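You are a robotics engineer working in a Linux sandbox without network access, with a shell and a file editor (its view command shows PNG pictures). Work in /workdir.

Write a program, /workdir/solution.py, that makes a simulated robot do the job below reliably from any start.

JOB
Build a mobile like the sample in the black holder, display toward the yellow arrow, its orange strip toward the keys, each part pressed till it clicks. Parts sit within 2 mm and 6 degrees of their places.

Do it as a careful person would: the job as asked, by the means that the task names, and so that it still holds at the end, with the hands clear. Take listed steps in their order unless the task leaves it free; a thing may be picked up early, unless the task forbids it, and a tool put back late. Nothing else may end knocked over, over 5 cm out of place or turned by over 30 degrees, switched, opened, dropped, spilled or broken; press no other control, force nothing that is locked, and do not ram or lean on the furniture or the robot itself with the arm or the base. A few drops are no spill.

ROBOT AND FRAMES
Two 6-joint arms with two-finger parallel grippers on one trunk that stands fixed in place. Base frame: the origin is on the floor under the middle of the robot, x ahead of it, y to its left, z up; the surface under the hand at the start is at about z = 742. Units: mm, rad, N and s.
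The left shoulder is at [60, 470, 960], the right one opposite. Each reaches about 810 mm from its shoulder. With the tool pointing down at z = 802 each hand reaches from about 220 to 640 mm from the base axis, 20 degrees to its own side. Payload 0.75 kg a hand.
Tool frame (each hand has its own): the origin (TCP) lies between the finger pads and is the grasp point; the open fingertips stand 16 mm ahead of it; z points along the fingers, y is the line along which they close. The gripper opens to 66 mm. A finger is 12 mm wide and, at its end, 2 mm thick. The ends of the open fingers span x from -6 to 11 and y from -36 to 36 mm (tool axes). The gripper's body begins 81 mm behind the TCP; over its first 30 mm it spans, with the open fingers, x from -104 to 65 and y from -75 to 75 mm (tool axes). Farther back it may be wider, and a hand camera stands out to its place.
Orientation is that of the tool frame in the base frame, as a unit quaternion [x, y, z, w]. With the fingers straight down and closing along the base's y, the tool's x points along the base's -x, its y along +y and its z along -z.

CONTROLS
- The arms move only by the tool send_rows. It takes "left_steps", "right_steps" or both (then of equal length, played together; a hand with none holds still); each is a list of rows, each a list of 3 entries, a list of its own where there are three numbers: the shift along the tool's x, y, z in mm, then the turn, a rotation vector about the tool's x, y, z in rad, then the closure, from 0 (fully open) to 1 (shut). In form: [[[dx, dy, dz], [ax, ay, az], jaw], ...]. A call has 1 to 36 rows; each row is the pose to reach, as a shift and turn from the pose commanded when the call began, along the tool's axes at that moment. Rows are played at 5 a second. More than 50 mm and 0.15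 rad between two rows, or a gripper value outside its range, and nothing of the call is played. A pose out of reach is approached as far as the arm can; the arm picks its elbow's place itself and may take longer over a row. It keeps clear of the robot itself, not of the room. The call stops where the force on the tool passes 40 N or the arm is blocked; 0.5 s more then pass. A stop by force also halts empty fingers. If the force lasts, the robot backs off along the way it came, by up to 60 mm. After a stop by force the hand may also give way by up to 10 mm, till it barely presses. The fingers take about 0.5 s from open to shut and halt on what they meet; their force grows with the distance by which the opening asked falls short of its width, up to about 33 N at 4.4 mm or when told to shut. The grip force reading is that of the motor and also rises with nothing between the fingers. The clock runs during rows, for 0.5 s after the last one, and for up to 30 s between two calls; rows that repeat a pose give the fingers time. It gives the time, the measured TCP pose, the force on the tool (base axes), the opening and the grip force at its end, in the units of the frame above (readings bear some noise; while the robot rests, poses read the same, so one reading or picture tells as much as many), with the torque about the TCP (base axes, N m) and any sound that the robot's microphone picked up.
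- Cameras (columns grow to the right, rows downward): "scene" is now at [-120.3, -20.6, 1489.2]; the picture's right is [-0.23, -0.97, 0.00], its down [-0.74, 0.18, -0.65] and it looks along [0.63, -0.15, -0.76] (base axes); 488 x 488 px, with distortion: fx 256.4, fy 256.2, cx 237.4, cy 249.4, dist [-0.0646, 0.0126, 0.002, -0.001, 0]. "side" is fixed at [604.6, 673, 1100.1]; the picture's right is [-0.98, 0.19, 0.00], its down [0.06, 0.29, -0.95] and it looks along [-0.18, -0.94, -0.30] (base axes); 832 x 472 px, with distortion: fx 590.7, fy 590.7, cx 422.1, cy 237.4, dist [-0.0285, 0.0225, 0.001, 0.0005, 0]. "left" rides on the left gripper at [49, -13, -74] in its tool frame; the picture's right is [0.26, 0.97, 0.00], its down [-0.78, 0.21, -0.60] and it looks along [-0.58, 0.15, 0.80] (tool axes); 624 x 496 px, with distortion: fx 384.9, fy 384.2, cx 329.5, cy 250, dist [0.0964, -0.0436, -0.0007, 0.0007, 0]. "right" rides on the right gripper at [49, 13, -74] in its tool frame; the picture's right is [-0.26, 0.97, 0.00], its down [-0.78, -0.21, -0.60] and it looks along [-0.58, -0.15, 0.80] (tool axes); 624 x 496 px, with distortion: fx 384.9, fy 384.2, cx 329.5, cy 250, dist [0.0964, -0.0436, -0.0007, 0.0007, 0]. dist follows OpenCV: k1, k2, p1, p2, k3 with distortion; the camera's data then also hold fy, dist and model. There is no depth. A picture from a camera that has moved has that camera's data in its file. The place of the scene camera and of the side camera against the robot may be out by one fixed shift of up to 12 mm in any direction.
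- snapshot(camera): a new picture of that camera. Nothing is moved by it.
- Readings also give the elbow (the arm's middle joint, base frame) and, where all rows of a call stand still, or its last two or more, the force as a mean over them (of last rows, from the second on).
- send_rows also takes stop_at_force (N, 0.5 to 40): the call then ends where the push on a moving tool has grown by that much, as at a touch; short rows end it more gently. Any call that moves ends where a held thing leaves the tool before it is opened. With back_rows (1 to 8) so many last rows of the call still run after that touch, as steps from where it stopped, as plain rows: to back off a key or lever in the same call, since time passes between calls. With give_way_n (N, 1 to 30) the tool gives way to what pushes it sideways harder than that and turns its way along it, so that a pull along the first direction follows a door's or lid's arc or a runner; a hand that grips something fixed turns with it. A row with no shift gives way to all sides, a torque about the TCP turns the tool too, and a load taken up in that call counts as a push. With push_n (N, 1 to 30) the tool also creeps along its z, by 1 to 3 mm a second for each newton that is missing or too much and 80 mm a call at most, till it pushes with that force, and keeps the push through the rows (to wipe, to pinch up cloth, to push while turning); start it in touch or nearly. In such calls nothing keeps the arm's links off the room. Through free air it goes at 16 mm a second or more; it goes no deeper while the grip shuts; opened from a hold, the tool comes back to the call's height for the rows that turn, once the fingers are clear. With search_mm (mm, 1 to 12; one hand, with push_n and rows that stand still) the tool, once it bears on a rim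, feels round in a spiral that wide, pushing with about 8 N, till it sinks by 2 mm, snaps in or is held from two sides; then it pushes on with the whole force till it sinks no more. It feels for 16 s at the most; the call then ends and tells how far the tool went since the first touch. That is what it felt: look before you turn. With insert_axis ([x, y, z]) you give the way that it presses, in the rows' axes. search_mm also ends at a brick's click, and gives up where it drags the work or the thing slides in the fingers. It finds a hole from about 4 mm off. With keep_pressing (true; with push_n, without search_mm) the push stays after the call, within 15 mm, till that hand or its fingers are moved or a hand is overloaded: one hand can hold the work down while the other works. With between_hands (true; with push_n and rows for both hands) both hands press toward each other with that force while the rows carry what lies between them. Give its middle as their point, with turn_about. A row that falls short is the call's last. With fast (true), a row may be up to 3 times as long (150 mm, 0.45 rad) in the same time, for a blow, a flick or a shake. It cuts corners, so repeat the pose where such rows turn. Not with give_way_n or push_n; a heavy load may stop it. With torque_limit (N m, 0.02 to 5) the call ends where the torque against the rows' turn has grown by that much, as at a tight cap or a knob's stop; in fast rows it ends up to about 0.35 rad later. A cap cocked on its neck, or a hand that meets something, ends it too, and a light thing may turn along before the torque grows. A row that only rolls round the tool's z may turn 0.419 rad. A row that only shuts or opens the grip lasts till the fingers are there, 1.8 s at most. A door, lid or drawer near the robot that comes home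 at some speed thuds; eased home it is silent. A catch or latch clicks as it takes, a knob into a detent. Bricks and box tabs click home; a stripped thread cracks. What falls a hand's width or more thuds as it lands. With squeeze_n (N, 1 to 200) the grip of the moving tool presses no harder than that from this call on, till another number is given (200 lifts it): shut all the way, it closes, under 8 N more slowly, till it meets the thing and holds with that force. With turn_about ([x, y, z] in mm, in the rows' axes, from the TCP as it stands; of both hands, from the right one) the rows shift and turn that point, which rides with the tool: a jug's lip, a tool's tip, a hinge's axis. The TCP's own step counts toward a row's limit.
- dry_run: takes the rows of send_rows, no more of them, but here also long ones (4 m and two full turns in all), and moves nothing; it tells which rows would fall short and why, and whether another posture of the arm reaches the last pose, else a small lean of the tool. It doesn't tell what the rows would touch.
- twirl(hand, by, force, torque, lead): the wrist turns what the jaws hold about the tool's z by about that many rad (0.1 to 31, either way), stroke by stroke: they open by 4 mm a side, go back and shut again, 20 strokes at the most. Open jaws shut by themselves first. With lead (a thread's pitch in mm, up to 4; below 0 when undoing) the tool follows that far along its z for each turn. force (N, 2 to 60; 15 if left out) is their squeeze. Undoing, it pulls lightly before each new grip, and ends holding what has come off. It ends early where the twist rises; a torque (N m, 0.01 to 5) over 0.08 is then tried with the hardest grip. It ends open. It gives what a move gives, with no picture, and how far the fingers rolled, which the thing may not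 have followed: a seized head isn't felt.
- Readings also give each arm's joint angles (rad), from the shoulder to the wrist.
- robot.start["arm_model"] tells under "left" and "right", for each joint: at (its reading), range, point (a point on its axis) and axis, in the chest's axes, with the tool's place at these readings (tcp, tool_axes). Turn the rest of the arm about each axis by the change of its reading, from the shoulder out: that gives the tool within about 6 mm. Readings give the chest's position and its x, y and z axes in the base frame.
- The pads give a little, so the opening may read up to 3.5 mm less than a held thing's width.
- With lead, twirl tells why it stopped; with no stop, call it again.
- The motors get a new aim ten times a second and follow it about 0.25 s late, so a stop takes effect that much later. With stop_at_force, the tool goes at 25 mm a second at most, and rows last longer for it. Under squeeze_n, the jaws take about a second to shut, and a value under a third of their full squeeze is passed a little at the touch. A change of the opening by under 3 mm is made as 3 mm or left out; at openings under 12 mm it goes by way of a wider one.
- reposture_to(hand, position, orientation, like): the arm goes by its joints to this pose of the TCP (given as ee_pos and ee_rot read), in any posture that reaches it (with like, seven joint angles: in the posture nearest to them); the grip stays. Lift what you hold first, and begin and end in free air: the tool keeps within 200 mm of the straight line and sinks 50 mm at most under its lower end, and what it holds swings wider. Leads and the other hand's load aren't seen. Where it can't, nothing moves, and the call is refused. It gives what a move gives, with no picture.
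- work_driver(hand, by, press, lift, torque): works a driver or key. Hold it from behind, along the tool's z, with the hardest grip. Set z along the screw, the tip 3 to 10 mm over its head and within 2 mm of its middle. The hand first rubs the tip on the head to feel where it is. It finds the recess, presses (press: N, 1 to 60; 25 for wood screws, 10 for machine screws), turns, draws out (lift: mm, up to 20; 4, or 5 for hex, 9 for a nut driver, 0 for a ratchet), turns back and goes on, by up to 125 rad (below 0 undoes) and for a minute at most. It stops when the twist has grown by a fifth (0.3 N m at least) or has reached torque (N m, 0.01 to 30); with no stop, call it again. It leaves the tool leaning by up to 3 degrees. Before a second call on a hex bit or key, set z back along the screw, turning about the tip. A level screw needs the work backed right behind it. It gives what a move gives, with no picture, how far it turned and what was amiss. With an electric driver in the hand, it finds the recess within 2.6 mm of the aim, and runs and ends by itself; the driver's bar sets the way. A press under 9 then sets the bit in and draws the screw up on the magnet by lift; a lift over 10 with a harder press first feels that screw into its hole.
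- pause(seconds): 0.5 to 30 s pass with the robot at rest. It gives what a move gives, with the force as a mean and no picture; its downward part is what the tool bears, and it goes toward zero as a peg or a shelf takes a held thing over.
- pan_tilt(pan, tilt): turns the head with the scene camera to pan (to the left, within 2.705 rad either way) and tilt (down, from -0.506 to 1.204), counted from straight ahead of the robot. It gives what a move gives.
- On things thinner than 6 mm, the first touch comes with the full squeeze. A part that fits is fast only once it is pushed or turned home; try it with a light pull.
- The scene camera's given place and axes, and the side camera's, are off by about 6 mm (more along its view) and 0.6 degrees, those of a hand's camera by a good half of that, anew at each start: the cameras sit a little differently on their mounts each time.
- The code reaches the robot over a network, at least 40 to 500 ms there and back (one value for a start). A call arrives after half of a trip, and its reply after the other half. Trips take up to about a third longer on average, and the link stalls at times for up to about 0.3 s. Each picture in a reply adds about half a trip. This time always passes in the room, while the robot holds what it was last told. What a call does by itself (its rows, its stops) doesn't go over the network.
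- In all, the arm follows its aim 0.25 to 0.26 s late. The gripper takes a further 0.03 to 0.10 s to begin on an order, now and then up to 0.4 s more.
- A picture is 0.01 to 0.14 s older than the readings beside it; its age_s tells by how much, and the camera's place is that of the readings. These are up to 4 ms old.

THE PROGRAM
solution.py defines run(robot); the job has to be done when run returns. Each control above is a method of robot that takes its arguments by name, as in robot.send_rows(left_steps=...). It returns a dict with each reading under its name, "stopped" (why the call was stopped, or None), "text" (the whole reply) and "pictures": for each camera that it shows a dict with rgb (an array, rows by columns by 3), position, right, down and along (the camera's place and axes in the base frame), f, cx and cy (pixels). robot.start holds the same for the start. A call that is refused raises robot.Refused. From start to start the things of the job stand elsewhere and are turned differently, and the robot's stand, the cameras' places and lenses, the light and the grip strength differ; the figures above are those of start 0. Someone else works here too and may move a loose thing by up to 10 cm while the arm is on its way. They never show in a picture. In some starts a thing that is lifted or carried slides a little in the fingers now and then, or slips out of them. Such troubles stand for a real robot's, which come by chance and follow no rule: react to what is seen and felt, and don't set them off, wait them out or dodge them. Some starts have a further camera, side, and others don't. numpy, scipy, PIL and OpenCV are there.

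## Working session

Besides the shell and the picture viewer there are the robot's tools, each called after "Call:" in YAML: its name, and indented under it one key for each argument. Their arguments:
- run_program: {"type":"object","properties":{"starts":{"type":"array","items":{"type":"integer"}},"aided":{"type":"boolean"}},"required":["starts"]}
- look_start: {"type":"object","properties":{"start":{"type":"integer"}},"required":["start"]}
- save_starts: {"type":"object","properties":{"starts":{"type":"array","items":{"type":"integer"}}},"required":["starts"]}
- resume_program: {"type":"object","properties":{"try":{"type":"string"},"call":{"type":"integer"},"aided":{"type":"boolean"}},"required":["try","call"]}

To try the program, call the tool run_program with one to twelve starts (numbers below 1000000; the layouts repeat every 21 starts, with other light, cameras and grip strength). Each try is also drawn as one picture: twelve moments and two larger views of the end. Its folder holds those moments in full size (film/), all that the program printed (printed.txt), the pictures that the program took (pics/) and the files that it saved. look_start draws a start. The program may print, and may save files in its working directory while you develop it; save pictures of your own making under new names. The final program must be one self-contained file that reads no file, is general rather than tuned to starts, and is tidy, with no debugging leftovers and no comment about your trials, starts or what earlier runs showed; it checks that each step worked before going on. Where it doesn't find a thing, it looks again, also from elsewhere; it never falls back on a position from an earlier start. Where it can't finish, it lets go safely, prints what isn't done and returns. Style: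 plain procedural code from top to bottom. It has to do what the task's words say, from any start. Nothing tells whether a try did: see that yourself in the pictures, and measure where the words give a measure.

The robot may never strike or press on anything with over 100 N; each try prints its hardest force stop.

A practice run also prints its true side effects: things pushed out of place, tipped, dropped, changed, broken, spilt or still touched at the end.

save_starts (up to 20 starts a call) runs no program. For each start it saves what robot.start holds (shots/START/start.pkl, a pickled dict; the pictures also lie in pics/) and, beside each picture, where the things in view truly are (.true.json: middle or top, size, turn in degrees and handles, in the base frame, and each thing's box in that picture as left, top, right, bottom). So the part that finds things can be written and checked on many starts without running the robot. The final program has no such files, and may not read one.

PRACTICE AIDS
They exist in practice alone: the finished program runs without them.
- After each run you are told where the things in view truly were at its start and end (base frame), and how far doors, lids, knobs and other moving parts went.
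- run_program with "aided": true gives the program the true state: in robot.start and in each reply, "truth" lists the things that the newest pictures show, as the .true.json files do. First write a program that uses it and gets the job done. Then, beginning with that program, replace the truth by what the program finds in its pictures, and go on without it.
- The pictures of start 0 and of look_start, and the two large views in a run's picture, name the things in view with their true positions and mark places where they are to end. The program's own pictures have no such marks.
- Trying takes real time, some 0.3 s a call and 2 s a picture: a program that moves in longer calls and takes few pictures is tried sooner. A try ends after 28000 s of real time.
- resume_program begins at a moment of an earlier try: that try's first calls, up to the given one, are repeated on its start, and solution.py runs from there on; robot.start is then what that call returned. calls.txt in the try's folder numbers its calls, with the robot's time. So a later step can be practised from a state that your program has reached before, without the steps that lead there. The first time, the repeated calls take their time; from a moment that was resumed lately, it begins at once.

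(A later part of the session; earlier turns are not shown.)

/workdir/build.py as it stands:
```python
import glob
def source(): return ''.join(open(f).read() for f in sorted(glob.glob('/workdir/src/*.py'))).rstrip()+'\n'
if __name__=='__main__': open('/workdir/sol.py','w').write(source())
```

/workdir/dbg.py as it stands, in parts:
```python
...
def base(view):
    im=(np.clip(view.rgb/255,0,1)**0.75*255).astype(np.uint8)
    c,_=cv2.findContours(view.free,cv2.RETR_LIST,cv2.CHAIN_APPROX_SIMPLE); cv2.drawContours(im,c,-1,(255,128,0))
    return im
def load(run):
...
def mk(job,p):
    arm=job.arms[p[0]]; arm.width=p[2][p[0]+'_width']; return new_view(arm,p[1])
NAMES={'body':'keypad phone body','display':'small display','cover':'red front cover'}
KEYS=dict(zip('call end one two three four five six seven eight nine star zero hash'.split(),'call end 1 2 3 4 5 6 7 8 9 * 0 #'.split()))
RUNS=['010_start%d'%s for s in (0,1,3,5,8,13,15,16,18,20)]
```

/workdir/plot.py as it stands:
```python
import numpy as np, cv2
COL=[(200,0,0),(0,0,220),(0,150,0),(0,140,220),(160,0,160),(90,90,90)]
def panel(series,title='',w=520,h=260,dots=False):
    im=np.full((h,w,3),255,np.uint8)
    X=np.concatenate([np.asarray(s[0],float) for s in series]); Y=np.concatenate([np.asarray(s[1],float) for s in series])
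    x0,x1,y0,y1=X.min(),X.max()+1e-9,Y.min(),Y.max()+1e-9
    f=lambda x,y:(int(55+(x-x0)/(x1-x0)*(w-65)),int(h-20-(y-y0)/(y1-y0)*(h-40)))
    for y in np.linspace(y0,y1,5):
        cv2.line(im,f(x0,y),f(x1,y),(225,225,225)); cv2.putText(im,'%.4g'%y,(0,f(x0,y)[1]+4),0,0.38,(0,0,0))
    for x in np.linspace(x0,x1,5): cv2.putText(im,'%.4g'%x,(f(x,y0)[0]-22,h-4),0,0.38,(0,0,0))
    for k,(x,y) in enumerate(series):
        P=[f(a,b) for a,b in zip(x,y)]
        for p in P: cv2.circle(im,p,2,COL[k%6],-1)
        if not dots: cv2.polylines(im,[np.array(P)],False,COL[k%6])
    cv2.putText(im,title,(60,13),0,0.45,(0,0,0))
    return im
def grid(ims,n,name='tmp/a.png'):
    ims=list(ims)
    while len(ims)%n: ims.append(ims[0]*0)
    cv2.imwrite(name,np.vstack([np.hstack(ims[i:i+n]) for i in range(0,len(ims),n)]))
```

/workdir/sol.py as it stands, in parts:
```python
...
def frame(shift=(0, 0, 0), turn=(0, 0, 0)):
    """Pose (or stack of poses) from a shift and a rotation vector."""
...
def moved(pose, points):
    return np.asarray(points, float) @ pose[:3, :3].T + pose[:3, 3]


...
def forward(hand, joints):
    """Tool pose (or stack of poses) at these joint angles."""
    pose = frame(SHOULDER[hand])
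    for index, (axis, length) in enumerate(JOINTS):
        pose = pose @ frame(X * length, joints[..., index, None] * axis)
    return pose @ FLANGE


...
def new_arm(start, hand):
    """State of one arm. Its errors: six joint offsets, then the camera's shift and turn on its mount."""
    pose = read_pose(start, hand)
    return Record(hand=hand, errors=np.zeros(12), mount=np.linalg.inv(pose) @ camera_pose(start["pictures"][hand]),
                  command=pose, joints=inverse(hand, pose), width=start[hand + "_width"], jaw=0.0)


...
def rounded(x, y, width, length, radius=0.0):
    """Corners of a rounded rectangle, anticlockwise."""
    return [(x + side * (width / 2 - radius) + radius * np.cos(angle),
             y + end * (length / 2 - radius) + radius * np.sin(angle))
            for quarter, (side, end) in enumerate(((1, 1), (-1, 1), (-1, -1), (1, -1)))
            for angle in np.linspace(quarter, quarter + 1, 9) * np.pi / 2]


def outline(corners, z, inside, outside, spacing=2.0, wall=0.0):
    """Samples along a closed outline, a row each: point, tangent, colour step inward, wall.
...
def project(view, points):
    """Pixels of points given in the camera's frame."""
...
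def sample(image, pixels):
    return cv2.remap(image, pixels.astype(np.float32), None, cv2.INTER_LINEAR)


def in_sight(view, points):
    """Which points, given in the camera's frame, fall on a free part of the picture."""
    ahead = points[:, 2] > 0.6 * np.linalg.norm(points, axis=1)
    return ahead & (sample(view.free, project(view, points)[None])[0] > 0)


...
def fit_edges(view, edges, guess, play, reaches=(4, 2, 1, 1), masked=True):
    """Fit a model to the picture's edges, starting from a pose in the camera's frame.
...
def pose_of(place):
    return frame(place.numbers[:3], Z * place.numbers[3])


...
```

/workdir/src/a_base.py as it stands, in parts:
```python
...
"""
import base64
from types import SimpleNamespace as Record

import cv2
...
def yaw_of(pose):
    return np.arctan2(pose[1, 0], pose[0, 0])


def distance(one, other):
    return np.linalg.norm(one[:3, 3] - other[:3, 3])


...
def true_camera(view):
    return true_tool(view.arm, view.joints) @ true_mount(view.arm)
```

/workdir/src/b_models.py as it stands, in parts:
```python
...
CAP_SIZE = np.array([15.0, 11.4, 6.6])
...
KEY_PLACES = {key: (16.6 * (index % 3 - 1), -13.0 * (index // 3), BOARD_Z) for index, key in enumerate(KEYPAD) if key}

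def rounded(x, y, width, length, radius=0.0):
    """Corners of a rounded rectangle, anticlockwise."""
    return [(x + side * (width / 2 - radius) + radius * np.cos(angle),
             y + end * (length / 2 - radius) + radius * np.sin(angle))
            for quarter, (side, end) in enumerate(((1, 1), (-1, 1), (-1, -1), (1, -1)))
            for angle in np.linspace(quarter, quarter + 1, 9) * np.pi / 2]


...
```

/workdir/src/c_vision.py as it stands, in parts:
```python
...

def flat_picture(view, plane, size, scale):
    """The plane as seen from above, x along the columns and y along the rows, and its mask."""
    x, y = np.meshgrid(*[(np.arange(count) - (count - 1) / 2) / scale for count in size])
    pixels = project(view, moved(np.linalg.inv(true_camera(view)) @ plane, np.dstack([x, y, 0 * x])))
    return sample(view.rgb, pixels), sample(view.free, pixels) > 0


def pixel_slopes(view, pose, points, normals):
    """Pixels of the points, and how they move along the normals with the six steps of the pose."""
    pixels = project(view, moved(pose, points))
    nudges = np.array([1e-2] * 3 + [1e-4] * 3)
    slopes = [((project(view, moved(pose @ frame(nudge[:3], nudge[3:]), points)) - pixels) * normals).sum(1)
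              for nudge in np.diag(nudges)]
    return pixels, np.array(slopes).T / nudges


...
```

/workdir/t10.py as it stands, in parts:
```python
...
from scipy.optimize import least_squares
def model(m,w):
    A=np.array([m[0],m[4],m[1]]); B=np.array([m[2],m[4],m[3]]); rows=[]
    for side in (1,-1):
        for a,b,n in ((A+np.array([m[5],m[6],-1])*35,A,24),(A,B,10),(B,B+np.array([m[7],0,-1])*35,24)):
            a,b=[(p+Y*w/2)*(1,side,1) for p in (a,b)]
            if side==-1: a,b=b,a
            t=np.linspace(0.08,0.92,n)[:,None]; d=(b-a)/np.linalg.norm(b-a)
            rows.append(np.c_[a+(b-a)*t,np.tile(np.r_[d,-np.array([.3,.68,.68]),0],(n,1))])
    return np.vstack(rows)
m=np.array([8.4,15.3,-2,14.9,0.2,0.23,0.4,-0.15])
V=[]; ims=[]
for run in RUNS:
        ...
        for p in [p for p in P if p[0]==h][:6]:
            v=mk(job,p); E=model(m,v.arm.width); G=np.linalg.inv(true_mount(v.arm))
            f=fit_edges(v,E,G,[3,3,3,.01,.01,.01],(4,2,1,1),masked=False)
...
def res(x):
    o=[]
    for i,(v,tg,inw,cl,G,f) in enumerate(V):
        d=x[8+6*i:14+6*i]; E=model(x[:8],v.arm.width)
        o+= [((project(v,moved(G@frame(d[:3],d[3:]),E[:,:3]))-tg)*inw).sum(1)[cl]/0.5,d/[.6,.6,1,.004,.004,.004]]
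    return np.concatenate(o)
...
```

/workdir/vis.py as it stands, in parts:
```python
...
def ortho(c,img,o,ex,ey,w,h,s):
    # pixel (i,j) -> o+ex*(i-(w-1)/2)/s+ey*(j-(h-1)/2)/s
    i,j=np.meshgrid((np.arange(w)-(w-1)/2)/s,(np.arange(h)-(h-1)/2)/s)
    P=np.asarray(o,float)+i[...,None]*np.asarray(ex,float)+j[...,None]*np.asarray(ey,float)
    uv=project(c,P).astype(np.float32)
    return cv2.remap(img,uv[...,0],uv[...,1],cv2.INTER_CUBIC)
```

View /workdir/tmp/a.png

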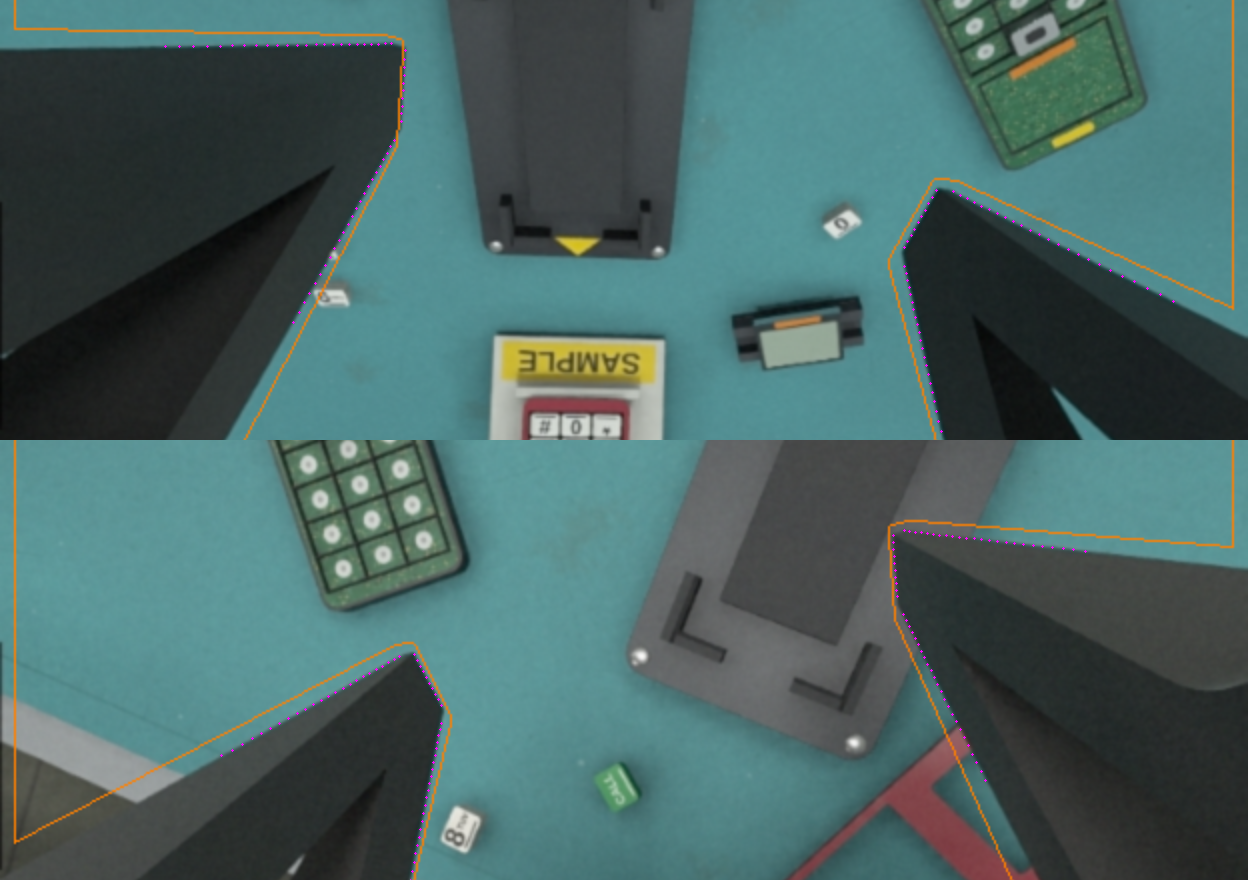

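```bash
cd /workdir && python - <<'E'
s=open('t10.py').read()
s=s[:s.index('def model')]+'''def model(M,w,hand):
    rows=[]
    for side in (1,-1):
        m=M[:6] if (side==1)==(hand=='right') else M[6:]
        A=np.array([m[0],0,m[1]]); B=np.array([m[2],0,m[3]])
        for a,b,n in ((A+np.array([m[4],.3,-1])*30,A,20),(A,B,12),(B,B+np.array([m[5],0,-1])*30,20)):
            a,b=[(p+Y*w/2)*(1,side,1) for p in (a,b)]
            if side==-1: a,b=b,a
            t=np.linspace(0.1,0.9,n)[:,None]; d=(b-a)/np.linalg.norm(b-a)
            rows.append(np.c_[a+(b-a)*t,np.tile(np.r_[d,-np.array([.3,.68,.68]),0],(n,1))])
    return np.vstack(rows)
m=np.array([8.4,15.3,-2,14.9,0.25,-0.16]*2)
'''+s[s.index('V=[]; ims'):]
s=s.replace('v.arm.width)','v.arm.width,v.arm.hand)').replace('x[8+6*i:14+6*i]','x[12+6*i:18+6*i]').replace('x[:8]','x[:12]').replace('x[8:]','x[12:]')
open('t10.py','w').write(s)
E
python t10.py
```

```text
[ 8.574 16.323 -2.274 16.808  0.248 -0.088  8.689 15.699 -1.616 15.62   0.239 -0.205] rms px 0.21483656946758722
left [-0.06 -0.03  0.17 -1.47  0.88  0.93] [0.22 0.37 0.62 5.36 3.32 3.72] 
right [ 0.04  0.26 -0.2   2.97 -0.81  0.64] [0.37 0.38 0.96 6.85 3.25 3.64]
mount errors sd [0.79 0.24 0.37 1.89 0.82 2.34 2.24 1.45 3.86 0.17 0.14 0.12]
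```

```bash
cd /workdir && python - <<'E'
s=open('src/b_models.py').read()
s=s.rstrip()+'''


def finger_edges(arm):
    """The open fingers' outline in the tool's frame, as the hand's camera sees it."""
    rows = []
    for side in (-1, 1):
        beside_camera = side * arm.mount[1, 3] > 0
        corners = np.array([(16.0, 9, -13.7), (8.6, 0, 16.3), (-2.3, 0, 16.8), (-4.9, 0, -13.2)] if beside_camera
                           else [(15.9, 9, -14.3), (8.7, 0, 15.7), (-1.6, 0, 15.6), (-7.8, 0, -14.4)])
        corners = ((corners + Y * arm.width / 2) * (1, side, 1))[::side]
        for start, end in zip(corners, corners[1:]):
            rest = np.r_[(end - start) / np.linalg.norm(end - start), -0.3, -0.68, -0.68, 0]
            rows += [np.r_[start + share * (end - start), rest] for share in np.linspace(0.1, 0.9, 16)]
    return np.array(rows)


'''
open('src/b_models.py','w').write(s)
E
cat > t11.py <<'E'
from calib0 import load as load0, ortho, rz, np, cv2
from plot import grid
L,h,x,S=load0('009_start13')
T={t['name']:t for t in L[0][1]['truth']}
ims=[]
for n in S:
    if 'keycap' not in n: continue
    t=T[n]; R=rz(np.radians(t['yaw']))
    for c,im,r in S[n]:
        a=ortho(c,im,np.array(t['centre'])+[1,3,3.6],R[:,0],-R[:,1],138,108,6); ims.append(a[...,::-1])
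grid(ims,9)
E
python t11.py
```

```text
(no output)
```

View /workdir/tmp/a.png

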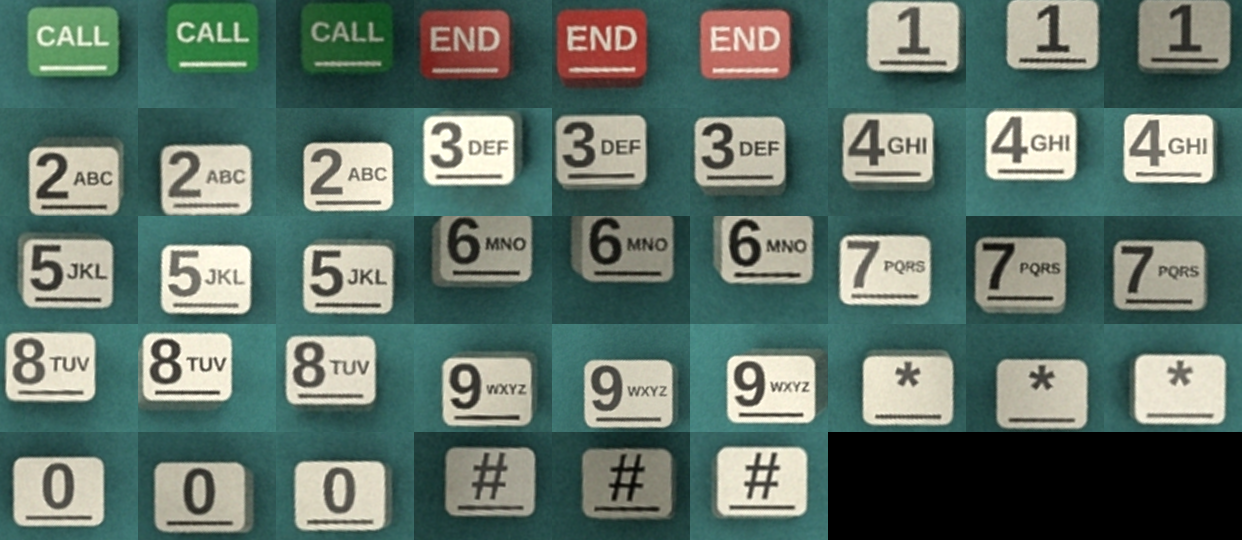

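```bash
cd /workdir && cat > t11.py <<'E'
from dbg import *
import calib0, base64
L,h,x,S=calib0.load('009_start13')
T={t['name']:t for t in L[0][1]['truth']}
st=L[0][1]; arm=new_arm(st,h); arm.width=65.9
out={}; ims=[]
for n in S:
    if 'keycap' not in n: continue
    key=KEYS[n.split()[0]]; t=T[n]; A=[]
    for c,im,r in S[n]:
        v=Record(rgb=cv2.GaussianBlur(im.astype(np.float32),(0,0),.5),focus=np.diag(c['K'])[:2],centre=c['K'][:2,2],lens=c['dist'],free=np.ones(im.shape[:2],np.uint8))
        C=np.eye(4); C[:3,:3]=c['R']; C[:3,3]=c['t']
        W=frame(np.array(t['centre'])+[1,3,3.6],Z*np.radians(t['yaw']))
        xx,yy=np.meshgrid((np.arange(120)-59.5)/4,(np.arange(120)-59.5)/4)
        a=sample(v.rgb,project(v,moved(np.linalg.inv(C)@W,np.dstack([xx,yy,0*xx]))))
        ch={'call':(0,1,-1),'end':(1,-.5,-.5)}.get(key,(1,0,0))
        g=cv2.blur(cv2.medianBlur((a@np.array(ch)).astype(np.float32),5),(60,46)); j,i=np.unravel_index(g[30:90,30:90].argmax(),(60,60))
        W=W@frame(((i-30)/4,(j-30)/4,0))
        col={'call':(.3,1,-.4),'end':(1,-.2,-.2)}.get(key,(1,.6,.6))
        E=outline(rounded(0,0,15,11.4,1.5),0,col,(0,0,0),.4)
        f=fit_edges(v,E,np.linalg.inv(C)@W,[3,3,2,.01,.01,.1],(1.5,.7,.7))
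        xx,yy=np.meshgrid((np.arange(42*4)-83.5)/12,(np.arange(31*4)-61.5)/12)
        a=sample(im.astype(np.float32),project(v,moved(f.pose,np.dstack([xx,yy,0*xx])))).mean(2)
        a=cv2.resize(a,(42,31),interpolation=cv2.INTER_AREA)
        if key in('call','end'): a=-a
        lo,hi=np.percentile(a,2),np.percentile(a,65); A.append(np.clip((hi-a)/(hi-lo),0,1))
    sh=[cv2.phaseCorrelate(A[0].astype(float),b.astype(float))[0] for b in A[1:]]
    out[key]=np.mean(A,0); ims.append(cv2.resize(np.hstack(A+[out[key]])[::-1]*255,None,fx=3,fy=3,interpolation=cv2.INTER_NEAREST).astype(np.uint8))
    u=out[key][:7].clip(.25,1)-.25; print(key,'%.2f'%f.share,np.array(sh).ravel()/3,'underline',((u*np.arange(42)).sum()/u.sum()-20.5)/3,((u.T*np.arange(7)).sum()/u.sum()-15)/3)
grid(ims,2); pickle.dump(out,open('tmp/legends.pkl','wb'))
E
python t11.py
```

```text
call 0.75 [ 0.19 -0.01  0.14  0.09] underline -0.034582194601810556 -4.406730641141393
end 1.00 [ 0.11 -0.06  0.08 -0.05] underline 0.2903573943067646 -4.371503634893711
1 1.00 [ 0.15 -0.05  0.2  -0.04] underline -0.046982580966884534 -4.321415701547217
2 1.00 [0.19 0.02 0.16 0.  ] underline -0.4074537822870212 -4.30385340051576
3 1.00 [0.09 0.01 0.15 0.  ] underline -0.17894123879902443 -4.37154001395568
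4 1.00 [ 0.14 -0.01  0.14 -0.02] underline -0.012613309196156072 -4.362067068798675
5 1.00 [ 0.14 -0.01  0.12 -0.01] underline -0.004823071960398551 -4.361709616545796
6 1.00 [ 0.13 -0.01  0.18 -0.  ] underline -0.07291454579290975 -4.422039569199146
7 0.98 [ 0.12 -0.03  0.16  0.03] underline -0.09738770596205508 -4.376589203667359
8 1.00 [ 0.19 -0.01  0.2  -0.01] underline 0.06730340868736562 -4.337717432677777
9 0.99 [ 0.18 -0.02  0.17 -0.01] underline 0.0879620932006399 -4.36127928869274
* 1.00 [ 0.23 -0.    0.17  0.01] underline -0.0014035624948386765 -4.398306275149647
0 1.00 [ 0.12 -0.01  0.07 -0.05] underline -0.10718000642848698 -4.373705449976263
# 1.00 [0.17 0.04 0.13 0.02] underline -0.04690568532103848 -4.3372982000960585
```

View /workdir/tmp/a.png

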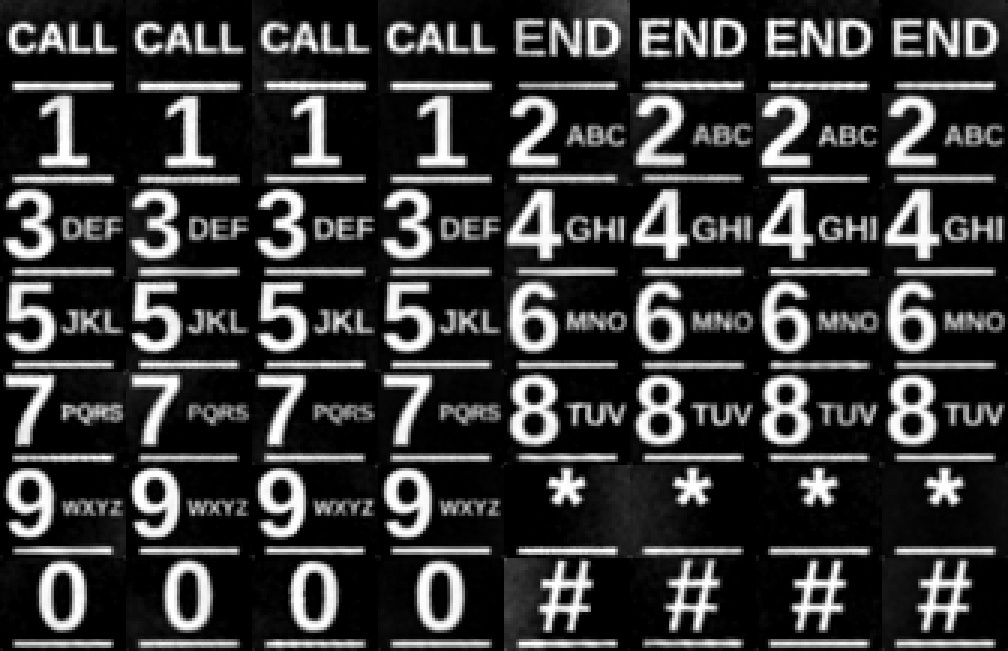

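```bash
cd /workdir && cat > t12.py <<'E'
import pickle,numpy as np,cv2,base64,textwrap,zlib
G=pickle.load(open('tmp/legends.pkl','rb'))
keys=["call","end"]+list("123456789*0#")
a=np.vstack([np.round(np.clip((G[k]-.12)/.8,0,1)*3) for k in keys]).astype(np.uint8)
b=base64.b64encode(zlib.compress(a.tobytes(),9)).decode(); print(len(b))
s=open('src/b_models.py').read()
if '# The keys' in s: s=s[:s.index('# The keys')]+s[s.index('def rounded'):]
txt='''# The keys' legends in the keypad's order: ink in four shades, 42 by 31 dots at three to the mm, bottom row first.
LEGEND_INK = """
%s
"""
LEGENDS = dict(zip(KEY_PLACES, np.frombuffer(zlib.decompress(base64.b64decode(LEGEND_INK)), np.uint8)
                   .reshape(-1, 31, 42).astype(np.float32)))


'''%'\n'.join(textwrap.wrap(b,116))
s=s.replace('\ndef rounded',txt+'def rounded') if '\n\n\ndef rounded' in s else s
open('src/b_models.py','w').write(s)
s=open('src/a_base.py').read()
if 'zlib' not in s: open('src/a_base.py','w').write(s.replace('import base64\n','import base64\nimport zlib\n'))
E
python t12.py && cat >> src/c_vision.py <<'E'
def cap_spots(view, mat_z, scale=1.0, count=600):
    """Places on the mat where something the size of a keycap stands out from it."""
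    camera = true_camera(view)
    plane = frame(np.r_[camera[:2, 3] + 150 * camera[:2, 2], mat_z + 5])
    rgb, free = flat_picture(view, plane, (count, count), scale)
    ground = cv2.medianBlur(rgb.astype(np.uint8), 45).astype(np.float32) + 1
    change = np.log((rgb + 8) / (ground + 8))
    marked = (change[..., 0] > 0.3) | (change[..., 1] - change[..., 2] > 0.18)
    marked = cv2.morphologyEx((marked & free).astype(np.uint8), cv2.MORPH_CLOSE, np.ones((4, 4)))
    marked = cv2.morphologyEx(marked, cv2.MORPH_OPEN, np.ones((5, 5)))
    free = cv2.erode(free.astype(np.uint8), np.ones((19, 19)))
    spots = []
    _, _, boxes, middles = cv2.connectedComponentsWithStats(marked)
    for (_, _, width, height, area), middle in zip(boxes[1:], middles[1:]):
        column, row = middle.astype(int)
        spot = moved(plane, np.r_[(middle - (count - 1) / 2) / scale, -5])
        slant = np.linalg.norm(spot[:2] - camera[:2, 3]) / (camera[2, 3] - mat_z)
        if 45 < area < 330 and max(width, height) < 27 and free[row, column] and slant < 1.0:
            spots.append(spot)
    return spots


def vertex(scores, best):
    """How far the true peak of a row of scores lies from its best entry."""
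    if not 0 < best < len(scores) - 1:
        return 0.0
    before, peak, after = scores[best - 1:best + 2]
    return 0.5 * (after - before) / max(2 * peak - before - after, 1e-6)


def match_legends(view, guess, keys, turns, reach):
    """For each key, how well its legend fits a cap about this pose, and the pose that fits best."""
    size = (42 + 2 * round(3 * reach), 31 + 2 * round(3 * reach))
    top = guess @ frame(Z * CAP_SIZE[2])
    softness = np.hypot(0.5, 2.2 * distance(true_camera(view), top) / view.focus[0])
    greys = [flat_picture(view, top @ frame(turn=Z * turn), size, 3)[0].mean(2) for turn in turns]
    found = []
    for key in keys:
        legend = cv2.GaussianBlur(LEGENDS[key], (0, 0), softness) * (1 if key in ("call", "end") else -1)
        scores = np.array([cv2.matchTemplate(grey, legend, cv2.TM_CCOEFF_NORMED) for grey in greys])
        turn, row, column = np.unravel_index(scores.argmax(), scores.shape)
        shift = np.array([column + vertex(scores[turn, row], column), row + vertex(scores[turn, :, column], row)])
        angle = np.interp(turn + vertex(scores.max(axis=(1, 2)), turn), range(len(turns)), turns)
        pose = guess @ frame(turn=Z * turns[turn]) @ frame(np.r_[(shift - round(3 * reach)) / 3, 0],
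                                                            Z * (angle - turns[turn]))
        found.append(Record(key=key, score=scores.max(), pose=pose))
    return sorted(found, key=lambda match: -match.score)


def fit_cap(view, guess, key, reach=1.5, turn=0.1):
    return match_legends(view, guess, [key], np.linspace(-turn, turn, 9), reach)[0]


def read_cap(view, spot):
    """The cap that lies face up at this spot, with its lead over the next likeliest key."""
    rough = match_legends(view, frame(spot), KEY_PLACES, np.radians(np.arange(0, 360, 8)), 3.5)
    best, second = sorted((fit_cap(view, match.pose, match.key) for match in rough[:4]),
                          key=lambda match: -match.score)[:2]
    best.lead = best.score - second.score
    return best


E
cat > t13.py <<'E'
from dbg import *
R=[]; ims=[]
for run in RUNS[int(sys.argv[1])::2]:
    L,job0,P,T=load(run); job,place,rec=pickle.load(open(f'runs/{run}/fit.pkl','rb'))
    caps={KEYS[n.split()[0]]:t for n,t in T.items() if 'keycap' in n}; hit={k:0 for k in caps}; good={k:0 for k in caps}; false=[]; t0=time.time()
    off=place['body'].numbers[:2]-T[NAMES['body']]['centre'][:2]; H=np.linalg.inv(pose_of(place['holder']))
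    for p in P:
        v=mk(job,p)
        for s in cap_spots(v,job.mat_z):
            hs=moved(H,s)
            if abs(hs[0])>400 or hs[1]<-200 or hs[1]>330 or s[0]<190: continue
            k=min(caps,key=lambda k:np.linalg.norm(s[:2]-off-caps[k]['centre'][:2])); e=np.linalg.norm(s[:2]-off-caps[k]['centre'][:2])
            d=np.linalg.norm(s-true_camera(v)[:3,3])
            if e>14: false.append(hs[:2].round(-1).astype(int).tolist()); k=None
            else: hit[k]+=1
            if d<340:
                m=read_cap(v,s); ok=m.key==k and abs((np.degrees(yaw_of(m.pose))-caps[k]['yaw']+180)%360-180)<8
                R.append((d,m.score,m.lead,ok,k is None)); 
                if ok: good[k]+=1
    from collections import Counter
    print(run,'%.0fs'%(time.time()-t0),'hits',list(hit.values()),'read',list(good.values()),'false',len(false),Counter(map(tuple,false)).most_common(9))
pickle.dump(np.array(R),open(f'tmp/r{sys.argv[1]}.pkl','wb'))
E
python build.py; (python t13.py 0 > tmp/o0 2>&1 & python t13.py 1 > tmp/o1 2>&1; wait); cat tmp/o0 tmp/o1; python - <<'E'
import pickle,numpy as np
R=np.vstack([pickle.load(open(f'/workdir/tmp/r{i}.pkl','rb')) for i in (0,1)])
for n,m in (('ok',R[:,3]>0),('wrong',(R[:,3]==0)&(R[:,4]==0)),('false',R[:,4]>0)):
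    print(n,m.sum(),np.percentile(R[m,1],[0,5,50,95,100]).round(2),np.percentile(R[m,2],[0,5,50,95,100]).round(3))
E
```

```text
2252
Still running in the background as job /tmp/bash_jobs.1000/11229d389237 (pid 2643).
```

```bash
cd /workdir && cat tmp/o0 tmp/o1; ps aux | grep t13 | head -3
```

```text
agent     2677  0.0  0.0   4320  2652 ?        S    23:06   0:00 grep t13
```

```bash
cd /workdir && kill -- -$(cat /tmp/bash_jobs.1000/11229d389237/pid); python - <<'E'
s=open('src/c_vision.py').read()
old=s[s.index('def match_legends('):]
s=s.replace(old,'''def match_legends(view, guess, keys, turns, reach, stride=1):
    """For each key, how well its legend fits a cap about this pose, and the pose that fits best."""
    margin = round(3 * reach)
    top = np.linalg.inv(true_camera(view)) @ guess @ frame(Z * CAP_SIZE[2])
    grid = plane_grid((42 + 2 * margin, 31 + 2 * margin), 3)
    points = np.concatenate([moved(top @ turned, grid) for turned in frame(turn=np.outer(turns, Z))])
    greys = sample(view.rgb, project(view, points)).mean(2).reshape(len(turns), *grid.shape[:2])
    windows = np.lib.stride_tricks.sliding_window_view(greys, (31, 42), (1, 2))[:, ::stride, ::stride, ::stride, ::stride]
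    softness = np.hypot(0.4 * stride, 2.2 * np.linalg.norm(top[:3, 3]) / view.focus[0])
    legends = np.array([cv2.GaussianBlur(LEGENDS[key], (0, 0), softness)[::stride, ::stride]
                        * (1 if key in ("call", "end") else -1) for key in keys])
    found = []
    for key, scores in zip(keys, np.moveaxis(unit_pattern(windows) @ unit_pattern(legends).T, -1, 0)):
        turn, row, column = np.unravel_index(scores.argmax(), scores.shape)
        shift = np.array([column + vertex(scores[turn, row], column), row + vertex(scores[turn, :, column], row)])
        angle = np.interp(turn + vertex(scores.max(axis=(1, 2)), turn), range(len(turns)), turns)
        pose = guess @ frame(turn=Z * turns[turn]) @ frame(np.r_[(shift * stride - margin) / 3, 0],
                                                            Z * (angle - turns[turn]))
        found.append(Record(key=key, score=float(scores.max()), pose=pose))
    return sorted(found, key=lambda match: -match.score)


def fit_cap(view, guess, key, reach=1.3, turn=0.1):
    return match_legends(view, guess, [key], np.linspace(-turn, turn, 7), reach)[0]


def read_cap(view, spot):
    """The cap that lies face up at this spot, with its lead over the next likeliest key."""
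    rough = match_legends(view, frame(spot), list(KEY_PLACES), np.radians(np.arange(0, 360, 8)), 4, 2)
    best, second = sorted((fit_cap(view, match.pose, match.key) for match in rough[:4]),
                          key=lambda match: -match.score)[:2]
    best.lead = best.score - second.score
    return best


''').replace('''def vertex(''','''def unit_pattern(patches):
    """Patches as rows without mean and of length one, so that their products are correlations."""
    rows = patches.reshape(patches.shape[:-2] + (-1,))
    rows = rows - rows.mean(-1, keepdims=True)
    return rows / np.sqrt(np.einsum("...i,...i", rows, rows) + 1e-3)[..., None]


def vertex(''')
old=s[s.index('def flat_picture('):s.index('def pixel_slopes')]
s=s.replace(old,'''def plane_grid(size, scale):
    x, y = np.meshgrid(*[(np.arange(count) - (count - 1) / 2) / scale for count in size])
    return np.dstack([x, y, 0 * x])


def flat_picture(view, plane, size, scale):
    """The plane as seen from above, x along the columns and y along the rows, and its mask."""
    pixels = project(view, moved(np.linalg.inv(true_camera(view)) @ plane, plane_grid(size, scale)))
    return sample(view.rgb, pixels), sample(view.free, pixels) > 0


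''')
open('src/c_vision.py','w').write(s)
E
python build.py; sed -i 's/if d<340:/if d<340 and not (abs(hs[0])<60 and -90<hs[1]):/' t13.py
export OPENBLAS_NUM_THREADS=1; (timeout 400 python -u t13.py 0 > tmp/o0 2>&1 & timeout 400 python -u t13.py 1 > tmp/o1 2>&1; wait); cat tmp/o0 tmp/o1; python - <<'E'
import pickle,numpy as np
R=np.vstack([pickle.load(open(f'/workdir/tmp/r{i}.pkl','rb')) for i in (0,1)])
for n,m in (('ok',R[:,3]>0),('wrong',(R[:,3]==0)&(R[:,4]==0)),('false',R[:,4]>0)):
    print(n,m.sum(),np.percentile(R[m,1],[0,5,50,95,100]).round(2),np.percentile(R[m,2],[0,5,50,95,100]).round(3))
E
```

```text
010_start0 8s hits [17, 1, 3, 3, 4, 3, 3, 2, 6, 12, 9, 2, 6, 6] read [14, 0, 2, 2, 1, 2, 1, 1, 2, 6, 2, 1, 2, 1] false 82 [((-130, -70), 12), ((-160, -100), 9), ((-220, 10), 9), ((0, 80), 9), ((-180, -40), 6), ((-230, -10), 4), ((-160, -40), 4), ((-190, -30), 4), ((-150, -50), 3)]
010_start3 15s hits [14, 11, 7, 10, 3, 4, 3, 5, 2, 10, 6, 4, 7, 6] read [12, 8, 4, 7, 2, 2, 2, 2, 2, 8, 3, 3, 4, 4] false 145 [((0, 80), 12), ((-90, -150), 12), ((-130, -160), 9), ((-100, -120), 9), ((-110, -140), 8), ((-130, -110), 7), ((-140, -40), 7), ((-130, -140), 7), ((-110, -150), 7)]
010_start8 13s hits [2, 5, 13, 2, 5, 12, 9, 3, 9, 8, 2, 15, 1, 9] read [0, 4, 10, 1, 3, 8, 3, 1, 5, 2, 0, 14, 0, 1] false 102 [((-140, -80), 10), ((-120, -40), 8), ((-140, -160), 8), ((-140, -140), 7), ((0, 80), 6), ((-160, -150), 6), ((-180, -150), 6), ((-150, -40), 4), ((-130, -120), 4)]
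010_start15 12s hits [3, 11, 9, 12, 5, 7, 12, 6, 3, 9, 2, 8, 3, 6] read [1, 0, 5, 4, 4, 2, 7, 2, 1, 3, 1, 2, 1, 2] false 144 [((-90, -20), 15), ((0, 80), 12), ((-60, -140), 10), ((-70, -110), 10), ((-70, -80), 8), ((-100, -140), 8), ((-70, -90), 7), ((-70, -120), 6), ((-100, -120), 5)]
010_start18 7s hits [7, 3, 3, 13, 10, 10, 8, 2, 5, 2, 1, 0, 10, 1] read [3, 0, 2, 3, 4, 1, 3, 1, 2, 2, 1, 0, 5, 0] false 91 [((0, 80), 15), ((-150, -150), 7), ((-130, -30), 7), ((-140, -30), 6), ((-120, -120), 6), ((-110, -150), 5), ((-120, -130), 4), ((-120, -150), 3), ((-120, -110), 3)]
010_start1 11s hits [8, 8, 14, 8, 10, 8, 4, 13, 14, 16, 9, 18, 4, 7] read [0, 3, 9, 5, 8, 4, 2, 8, 5, 9, 2, 15, 1, 5] false 79 [((0, 80), 16), ((-130, -60), 4), ((-110, -170), 4), ((-110, -120), 3), ((-110, -130), 3), ((-150, -170), 3), ((-140, -130), 2), ((-130, -100), 2), ((-90, 40), 2)]
010_start5 13s hits [3, 1, 1, 10, 6, 12, 4, 2, 12, 3, 14, 7, 6, 13] read [1, 1, 0, 3, 2, 10, 0, 1, 4, 0, 14, 2, 3, 7] false 106 [((-110, -90), 8), ((0, 80), 8), ((-110, -80), 6), ((-100, -110), 5), ((-140, -40), 5), ((-140, -120), 5), ((-140, 0), 5), ((-140, -100), 5), ((-110, -110), 5)]
010_start13 11s hits [3, 2, 1, 5, 2, 3, 13, 1, 5, 16, 14, 3, 8, 13] read [1, 2, 0, 0, 2, 1, 11, 0, 2, 13, 13, 1, 4, 8] false 115 [((-30, -120), 15), ((0, 80), 10), ((10, -120), 8), ((-30, -140), 8), ((40, -120), 6), ((30, -100), 6), ((60, -100), 5), ((70, -120), 5), ((70, -100), 5)]
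010_start16 18s hits [6, 4, 18, 8, 10, 18, 3, 16, 8, 10, 7, 11, 9, 11] read [3, 2, 16, 4, 8, 14, 2, 13, 6, 7, 4, 10, 3, 2] false 134 [((0, 80), 12), ((-20, -110), 9), ((80, -140), 8), ((-10, -150), 6), ((20, -120), 6), ((-40, -150), 6), ((-10, -110), 6), ((-30, -110), 6), ((30, -140), 5)]
010_start20 11s hits [11, 9, 10, 4, 2, 4, 3, 12, 12, 7, 3, 13, 4, 7] read [5, 5, 6, 1, 0, 1, 0, 9, 9, 1, 1, 9, 2, 2] false 114 [((-80, 10), 16), ((0, 80), 9), ((-110, -50), 9), ((-100, -30), 9), ((-150, -90), 8), ((-110, -90), 7), ((-140, -70), 7), ((-100, 20), 6), ((-120, -110), 6)]
ok 541 [0.86 0.93 0.96 0.98 0.98] [0.025 0.054 0.141 0.281 0.33 ]Traceback (most recent call last):
  File "<stdin>", line 4, in <module>
    return _quantile_unchecked(
        a, q, axis, out, overwrite_input, method, keepdims, weights)
    return _ureduce(a,
                    func=_quantile_ureduce_func,
    ...<5 lines>...
                    overwrite_input=overwrite_input,
                    method=method)
    r = func(a, **kwargs)
    result = _quantile(arr,
                       quantiles=q,
    ...<2 lines>...
                       out=out,
                       weights=wgt)
    slices_having_nans = np.isnan(arr[-1, ...])
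                                  ~~~^^^^^^^^^
IndexError: index -1 is out of bounds for axis 0 with size 0
```

```bash
cd /workdir && python - <<'E'
import pickle,numpy as np
R=np.vstack([pickle.load(open(f'/workdir/tmp/r{i}.pkl','rb')) for i in (0,1)])
m=R[:,4]>0; print(m.sum(),np.sort(R[m,1])[::-1][:40].round(2))
E
cat > t14.py <<'E'
from dbg import *
def wire(im,v,P,segs,col):
    G=np.linalg.inv(true_camera(v))
    for a,b in segs:
        pts=moved(G,np.linspace(P[a],P[b],40)); ok=pts[:,2]>.62*np.linalg.norm(pts,axis=1)
        for u in project(v,pts[ok]): cv2.circle(im,tuple(np.round(u).astype(int).tolist()),1,col,-1)
ims=[]
for run in ('010_start3','010_start20'):
    L,job0,P,T=load(run); job,place,rec=pickle.load(open(f'runs/{run}/fit.pkl','rb')); H=pose_of(place['holder'])
    S=moved(H,[(-42,155,0),(42,155,0),(42,285,140),(-42,285,140),(42,285,0),(-42,285,0)])
    D=np.array([(175,-400,833),(175,400,833)],float)
    V=[mk(job,p) for p in P]
    sc=[in_sight(v,moved(np.linalg.inv(true_camera(v)),S)).sum()+abs(moved(np.linalg.inv(H),true_camera(v)[:3,3])[0])/400 for v in V]
    sd=[in_sight(v,moved(np.linalg.inv(true_camera(v)),np.linspace(*D,30))).sum() for v in V]
    for i in list(np.argsort(sc)[::-1][:1])+list(np.argsort(sd)[::-1][:1]):
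        im=base(V[i]); wire(im,V[i],S,[(0,1),(1,2),(2,3),(3,0),(1,4),(4,2),(0,5),(5,3),(4,5)],(255,0,255)); wire(im,V[i],D,[(0,1)],(255,255,0)); ims.append(im[...,::-1]); print(run,i,true_camera(V[i])[:3,3])
grid(ims,2)
E
python t14.py
```

```text
409 [0.82 0.81 0.81 0.8  0.8  0.8  0.8  0.8  0.8  0.8  0.8  0.79 0.79 0.78
 0.78 0.77 0.77 0.77 0.77 0.77 0.77 0.77 0.77 0.77 0.77 0.76 0.76 0.76
 0.76 0.76 0.76 0.76 0.76 0.76 0.76 0.76 0.75 0.75 0.75 0.75]
010_start3 17 [ 353.39  -29.8  1015.59]
010_start3 9 [ 342.64  211.79 1026.16]
010_start20 2 [ 333.52   32.61 1010.  ]
010_start20 10 [ 294.73  259.48 1034.24]
```

View /workdir/tmp/a.png

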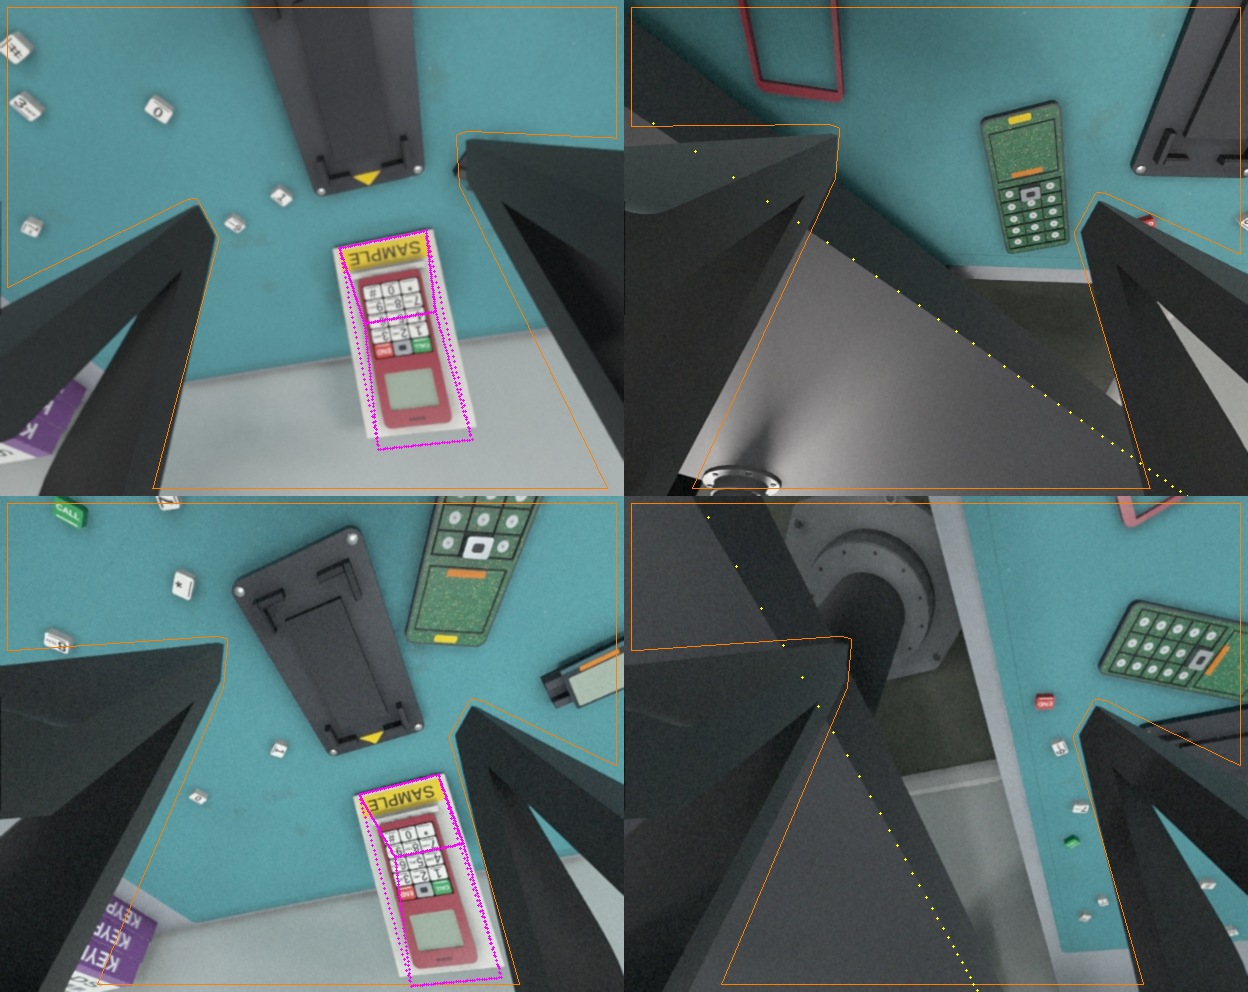

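```bash
cd /workdir && cat > t15.py <<'E'
from dbg import *
from scipy.optimize import least_squares
def get(run,i):
    L,job0,P,T=load(run); job,place,rec=pickle.load(open(f'runs/{run}/fit.pkl','rb')); v=mk(job,P[i]); return v,np.linalg.inv(true_camera(v)),pose_of(place['holder']),place['body'].numbers[:2]-T[NAMES['body']]['centre'][:2]
A=get('010_start3',17); B=get('010_start20',2)
def res(x):
    w,y0,z0,y1,z1=x; S=np.array([(w,y0,z0),(-w,y0,z0),(w,y1,z1),(-w,y1,z1)])
    return np.r_[(project(A[0],moved(A[1]@A[2],S))-[(333,246),(434,229),(366,437),(476,428)]).ravel(),(project(B[0],moved(B[1]@B[2],S))-[(354,298),(444,277),(398,481),(505,472)]).ravel(),(z0-2)/2]
o=least_squares(res,[45,155,2,280,135.]); print(o.x,o.fun)
for name,V,uv in (('back wall foot',A,[(190,381),(540,330)]),('boxes',B,[(126,399),(157,434),(140,470)])):
    for u in uv:
        for z in (0,) if 'wall' in name else (0,60,120):
            print(name,z,least_squares(lambda p:project(V[0],moved(V[1]@V[2],np.r_[p,z]))-u,[0,300.]).x,end='; ')
    print()
A=get('010_start3',9); B=get('010_start20',10)
for name,obs in (('deck top',((A,(188,232)),(A,(500,447)),(B,(212,236)),(B,(335,480)),(B,(95,20)))),('deck low',((A,(222,187)),(A,(325,267)),(B,(150,20)),(B,(390,480)),(B,(290,298))))):
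    o=least_squares(lambda x:np.concatenate([project(V[0],moved(V[1],[x[0]+V[3][0],x[2+k],x[1]]))-u for k,(V,u) in enumerate(obs)]),[180,830,100,0,0,-100,200.]); print(name,o.x,o.fun)
E
python t15.py
```

```text
[ 47.8  152.83   0.84 262.14 138.88] [-0.23  2.12 -2.04 -0.92  1.06  2.07  1.83 -0.92 -1.26  1.08 -0.65 -0.95  0.1   0.12 -0.91 -1.54 -0.58]
back wall foot 0 [304.49 349.79]; back wall foot 0 [-161.52  355.97]; 
boxes 0 [429.11 236.44]; boxes 60 [319.69 150.71]; boxes 120 [210.28  64.99]; boxes 0 [467.65 349.96]; boxes 60 [349.6 238.8]; boxes 120 [231.55 127.65]; boxes 0 [603.97 468.01]; boxes 60 [455.38 330.41]; boxes 120 [306.79 192.81]; 
deck top [ 180.05  837.04  165.71 -225.7   135.68 -230.02  255.28] [ 0.91 -1.32 -1.62  2.25  1.07 -0.61  9.53 -5.12 -4.22  2.41]
deck low [ 184.93  781.87  159.46   51.39  248.   -417.32   16.05] [  0.55  -0.69  -0.66   0.82   6.01  -2.85 -15.19   6.88  -1.14   0.53]
```

```bash
cd /workdir
cat > t16.py <<'E'
from dbg import *
D=[]
for n,run in enumerate(RUNS):
    L=pickle.load(open(f'runs/{run}/log.pkl','rb'))
    for name,k,r,tag in L:
        if name=='goal':
            h,q,cmd,way,got=r; T=forward(h,q); D.append(np.r_[2*n+(h=='right'),q,way,(got-q)*1000,forward(h,got)[:3,3]-T[:3,3],T[:3,2]])
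D=np.array(D); q,way,e=D[:,1:7],D[:,7:13],D[:,13:19]
print('tip err',D[:,19:22].mean(0),D[:,19:22].std(0))
G=[]
for d in D:
    h='right' if d[0]%2 else 'left'; qq=d[1:7]
    G.append([(forward(h,qq+np.eye(6)[j]*1e-4)[2,3]-forward(h,qq)[2,3])/1e-4/200 for j in range(6)])
G=np.array(G)
for j in range(6):
    A=np.c_[np.ones(len(D)),way[:,j]]
    if j==1: A=np.c_[A,np.cos(q[:,1]),np.cos(q[:,1]+q[:,2]),G[:,4]]
    if j==2: A=np.c_[A,np.cos(q[:,1]+q[:,2]),G[:,4]]
    if j in(3,4): A=np.c_[A,G[:,j]]
    c=np.linalg.lstsq(A,e[:,j],rcond=None)[0]; r=e[:,j]-A@c
    per=np.array([np.linalg.lstsq(A[D[:,0]==a,:2],r[D[:,0]==a],rcond=None)[0] for a in range(20)])
    r2=r-(A[:,:2]*per[D[:,0].astype(int)]).sum(1)
    print(j,c,'res %.1f'%r.std(),'per arm sd',per.std(0),'left %.1f'%r2.std(),'mad %.1f'%(1.48*np.median(abs(r2))))
E
python t16.py
```

```text
tip err [ 0.1  -0.05 -0.02] [1.36 1.66 2.14]
0 [-0.1   0.08] res 3.5 per arm sd [0.79 1.09] left 3.2 mad 2.5
1 [ 15.73  -1.85   8.4  -20.67  -2.26] res 4.6 per arm sd [1.28 1.59] left 4.1 mad 3.2
2 [-12.33   2.62   9.88  -3.88] res 7.7 per arm sd [2.6  2.18] left 6.9 mad 5.5
3 [-0.21  2.51 -8.15] res 2.7 per arm sd [0.78 0.87] left 2.4 mad 2.4
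4 [ 0.45  2.04 -2.95] res 5.1 per arm sd [1.54 1.33] left 4.7 mad 4.3
5 [-0.37  2.1 ] res 3.8 per arm sd [1.1  1.06] left 3.5 mad 3.5
```

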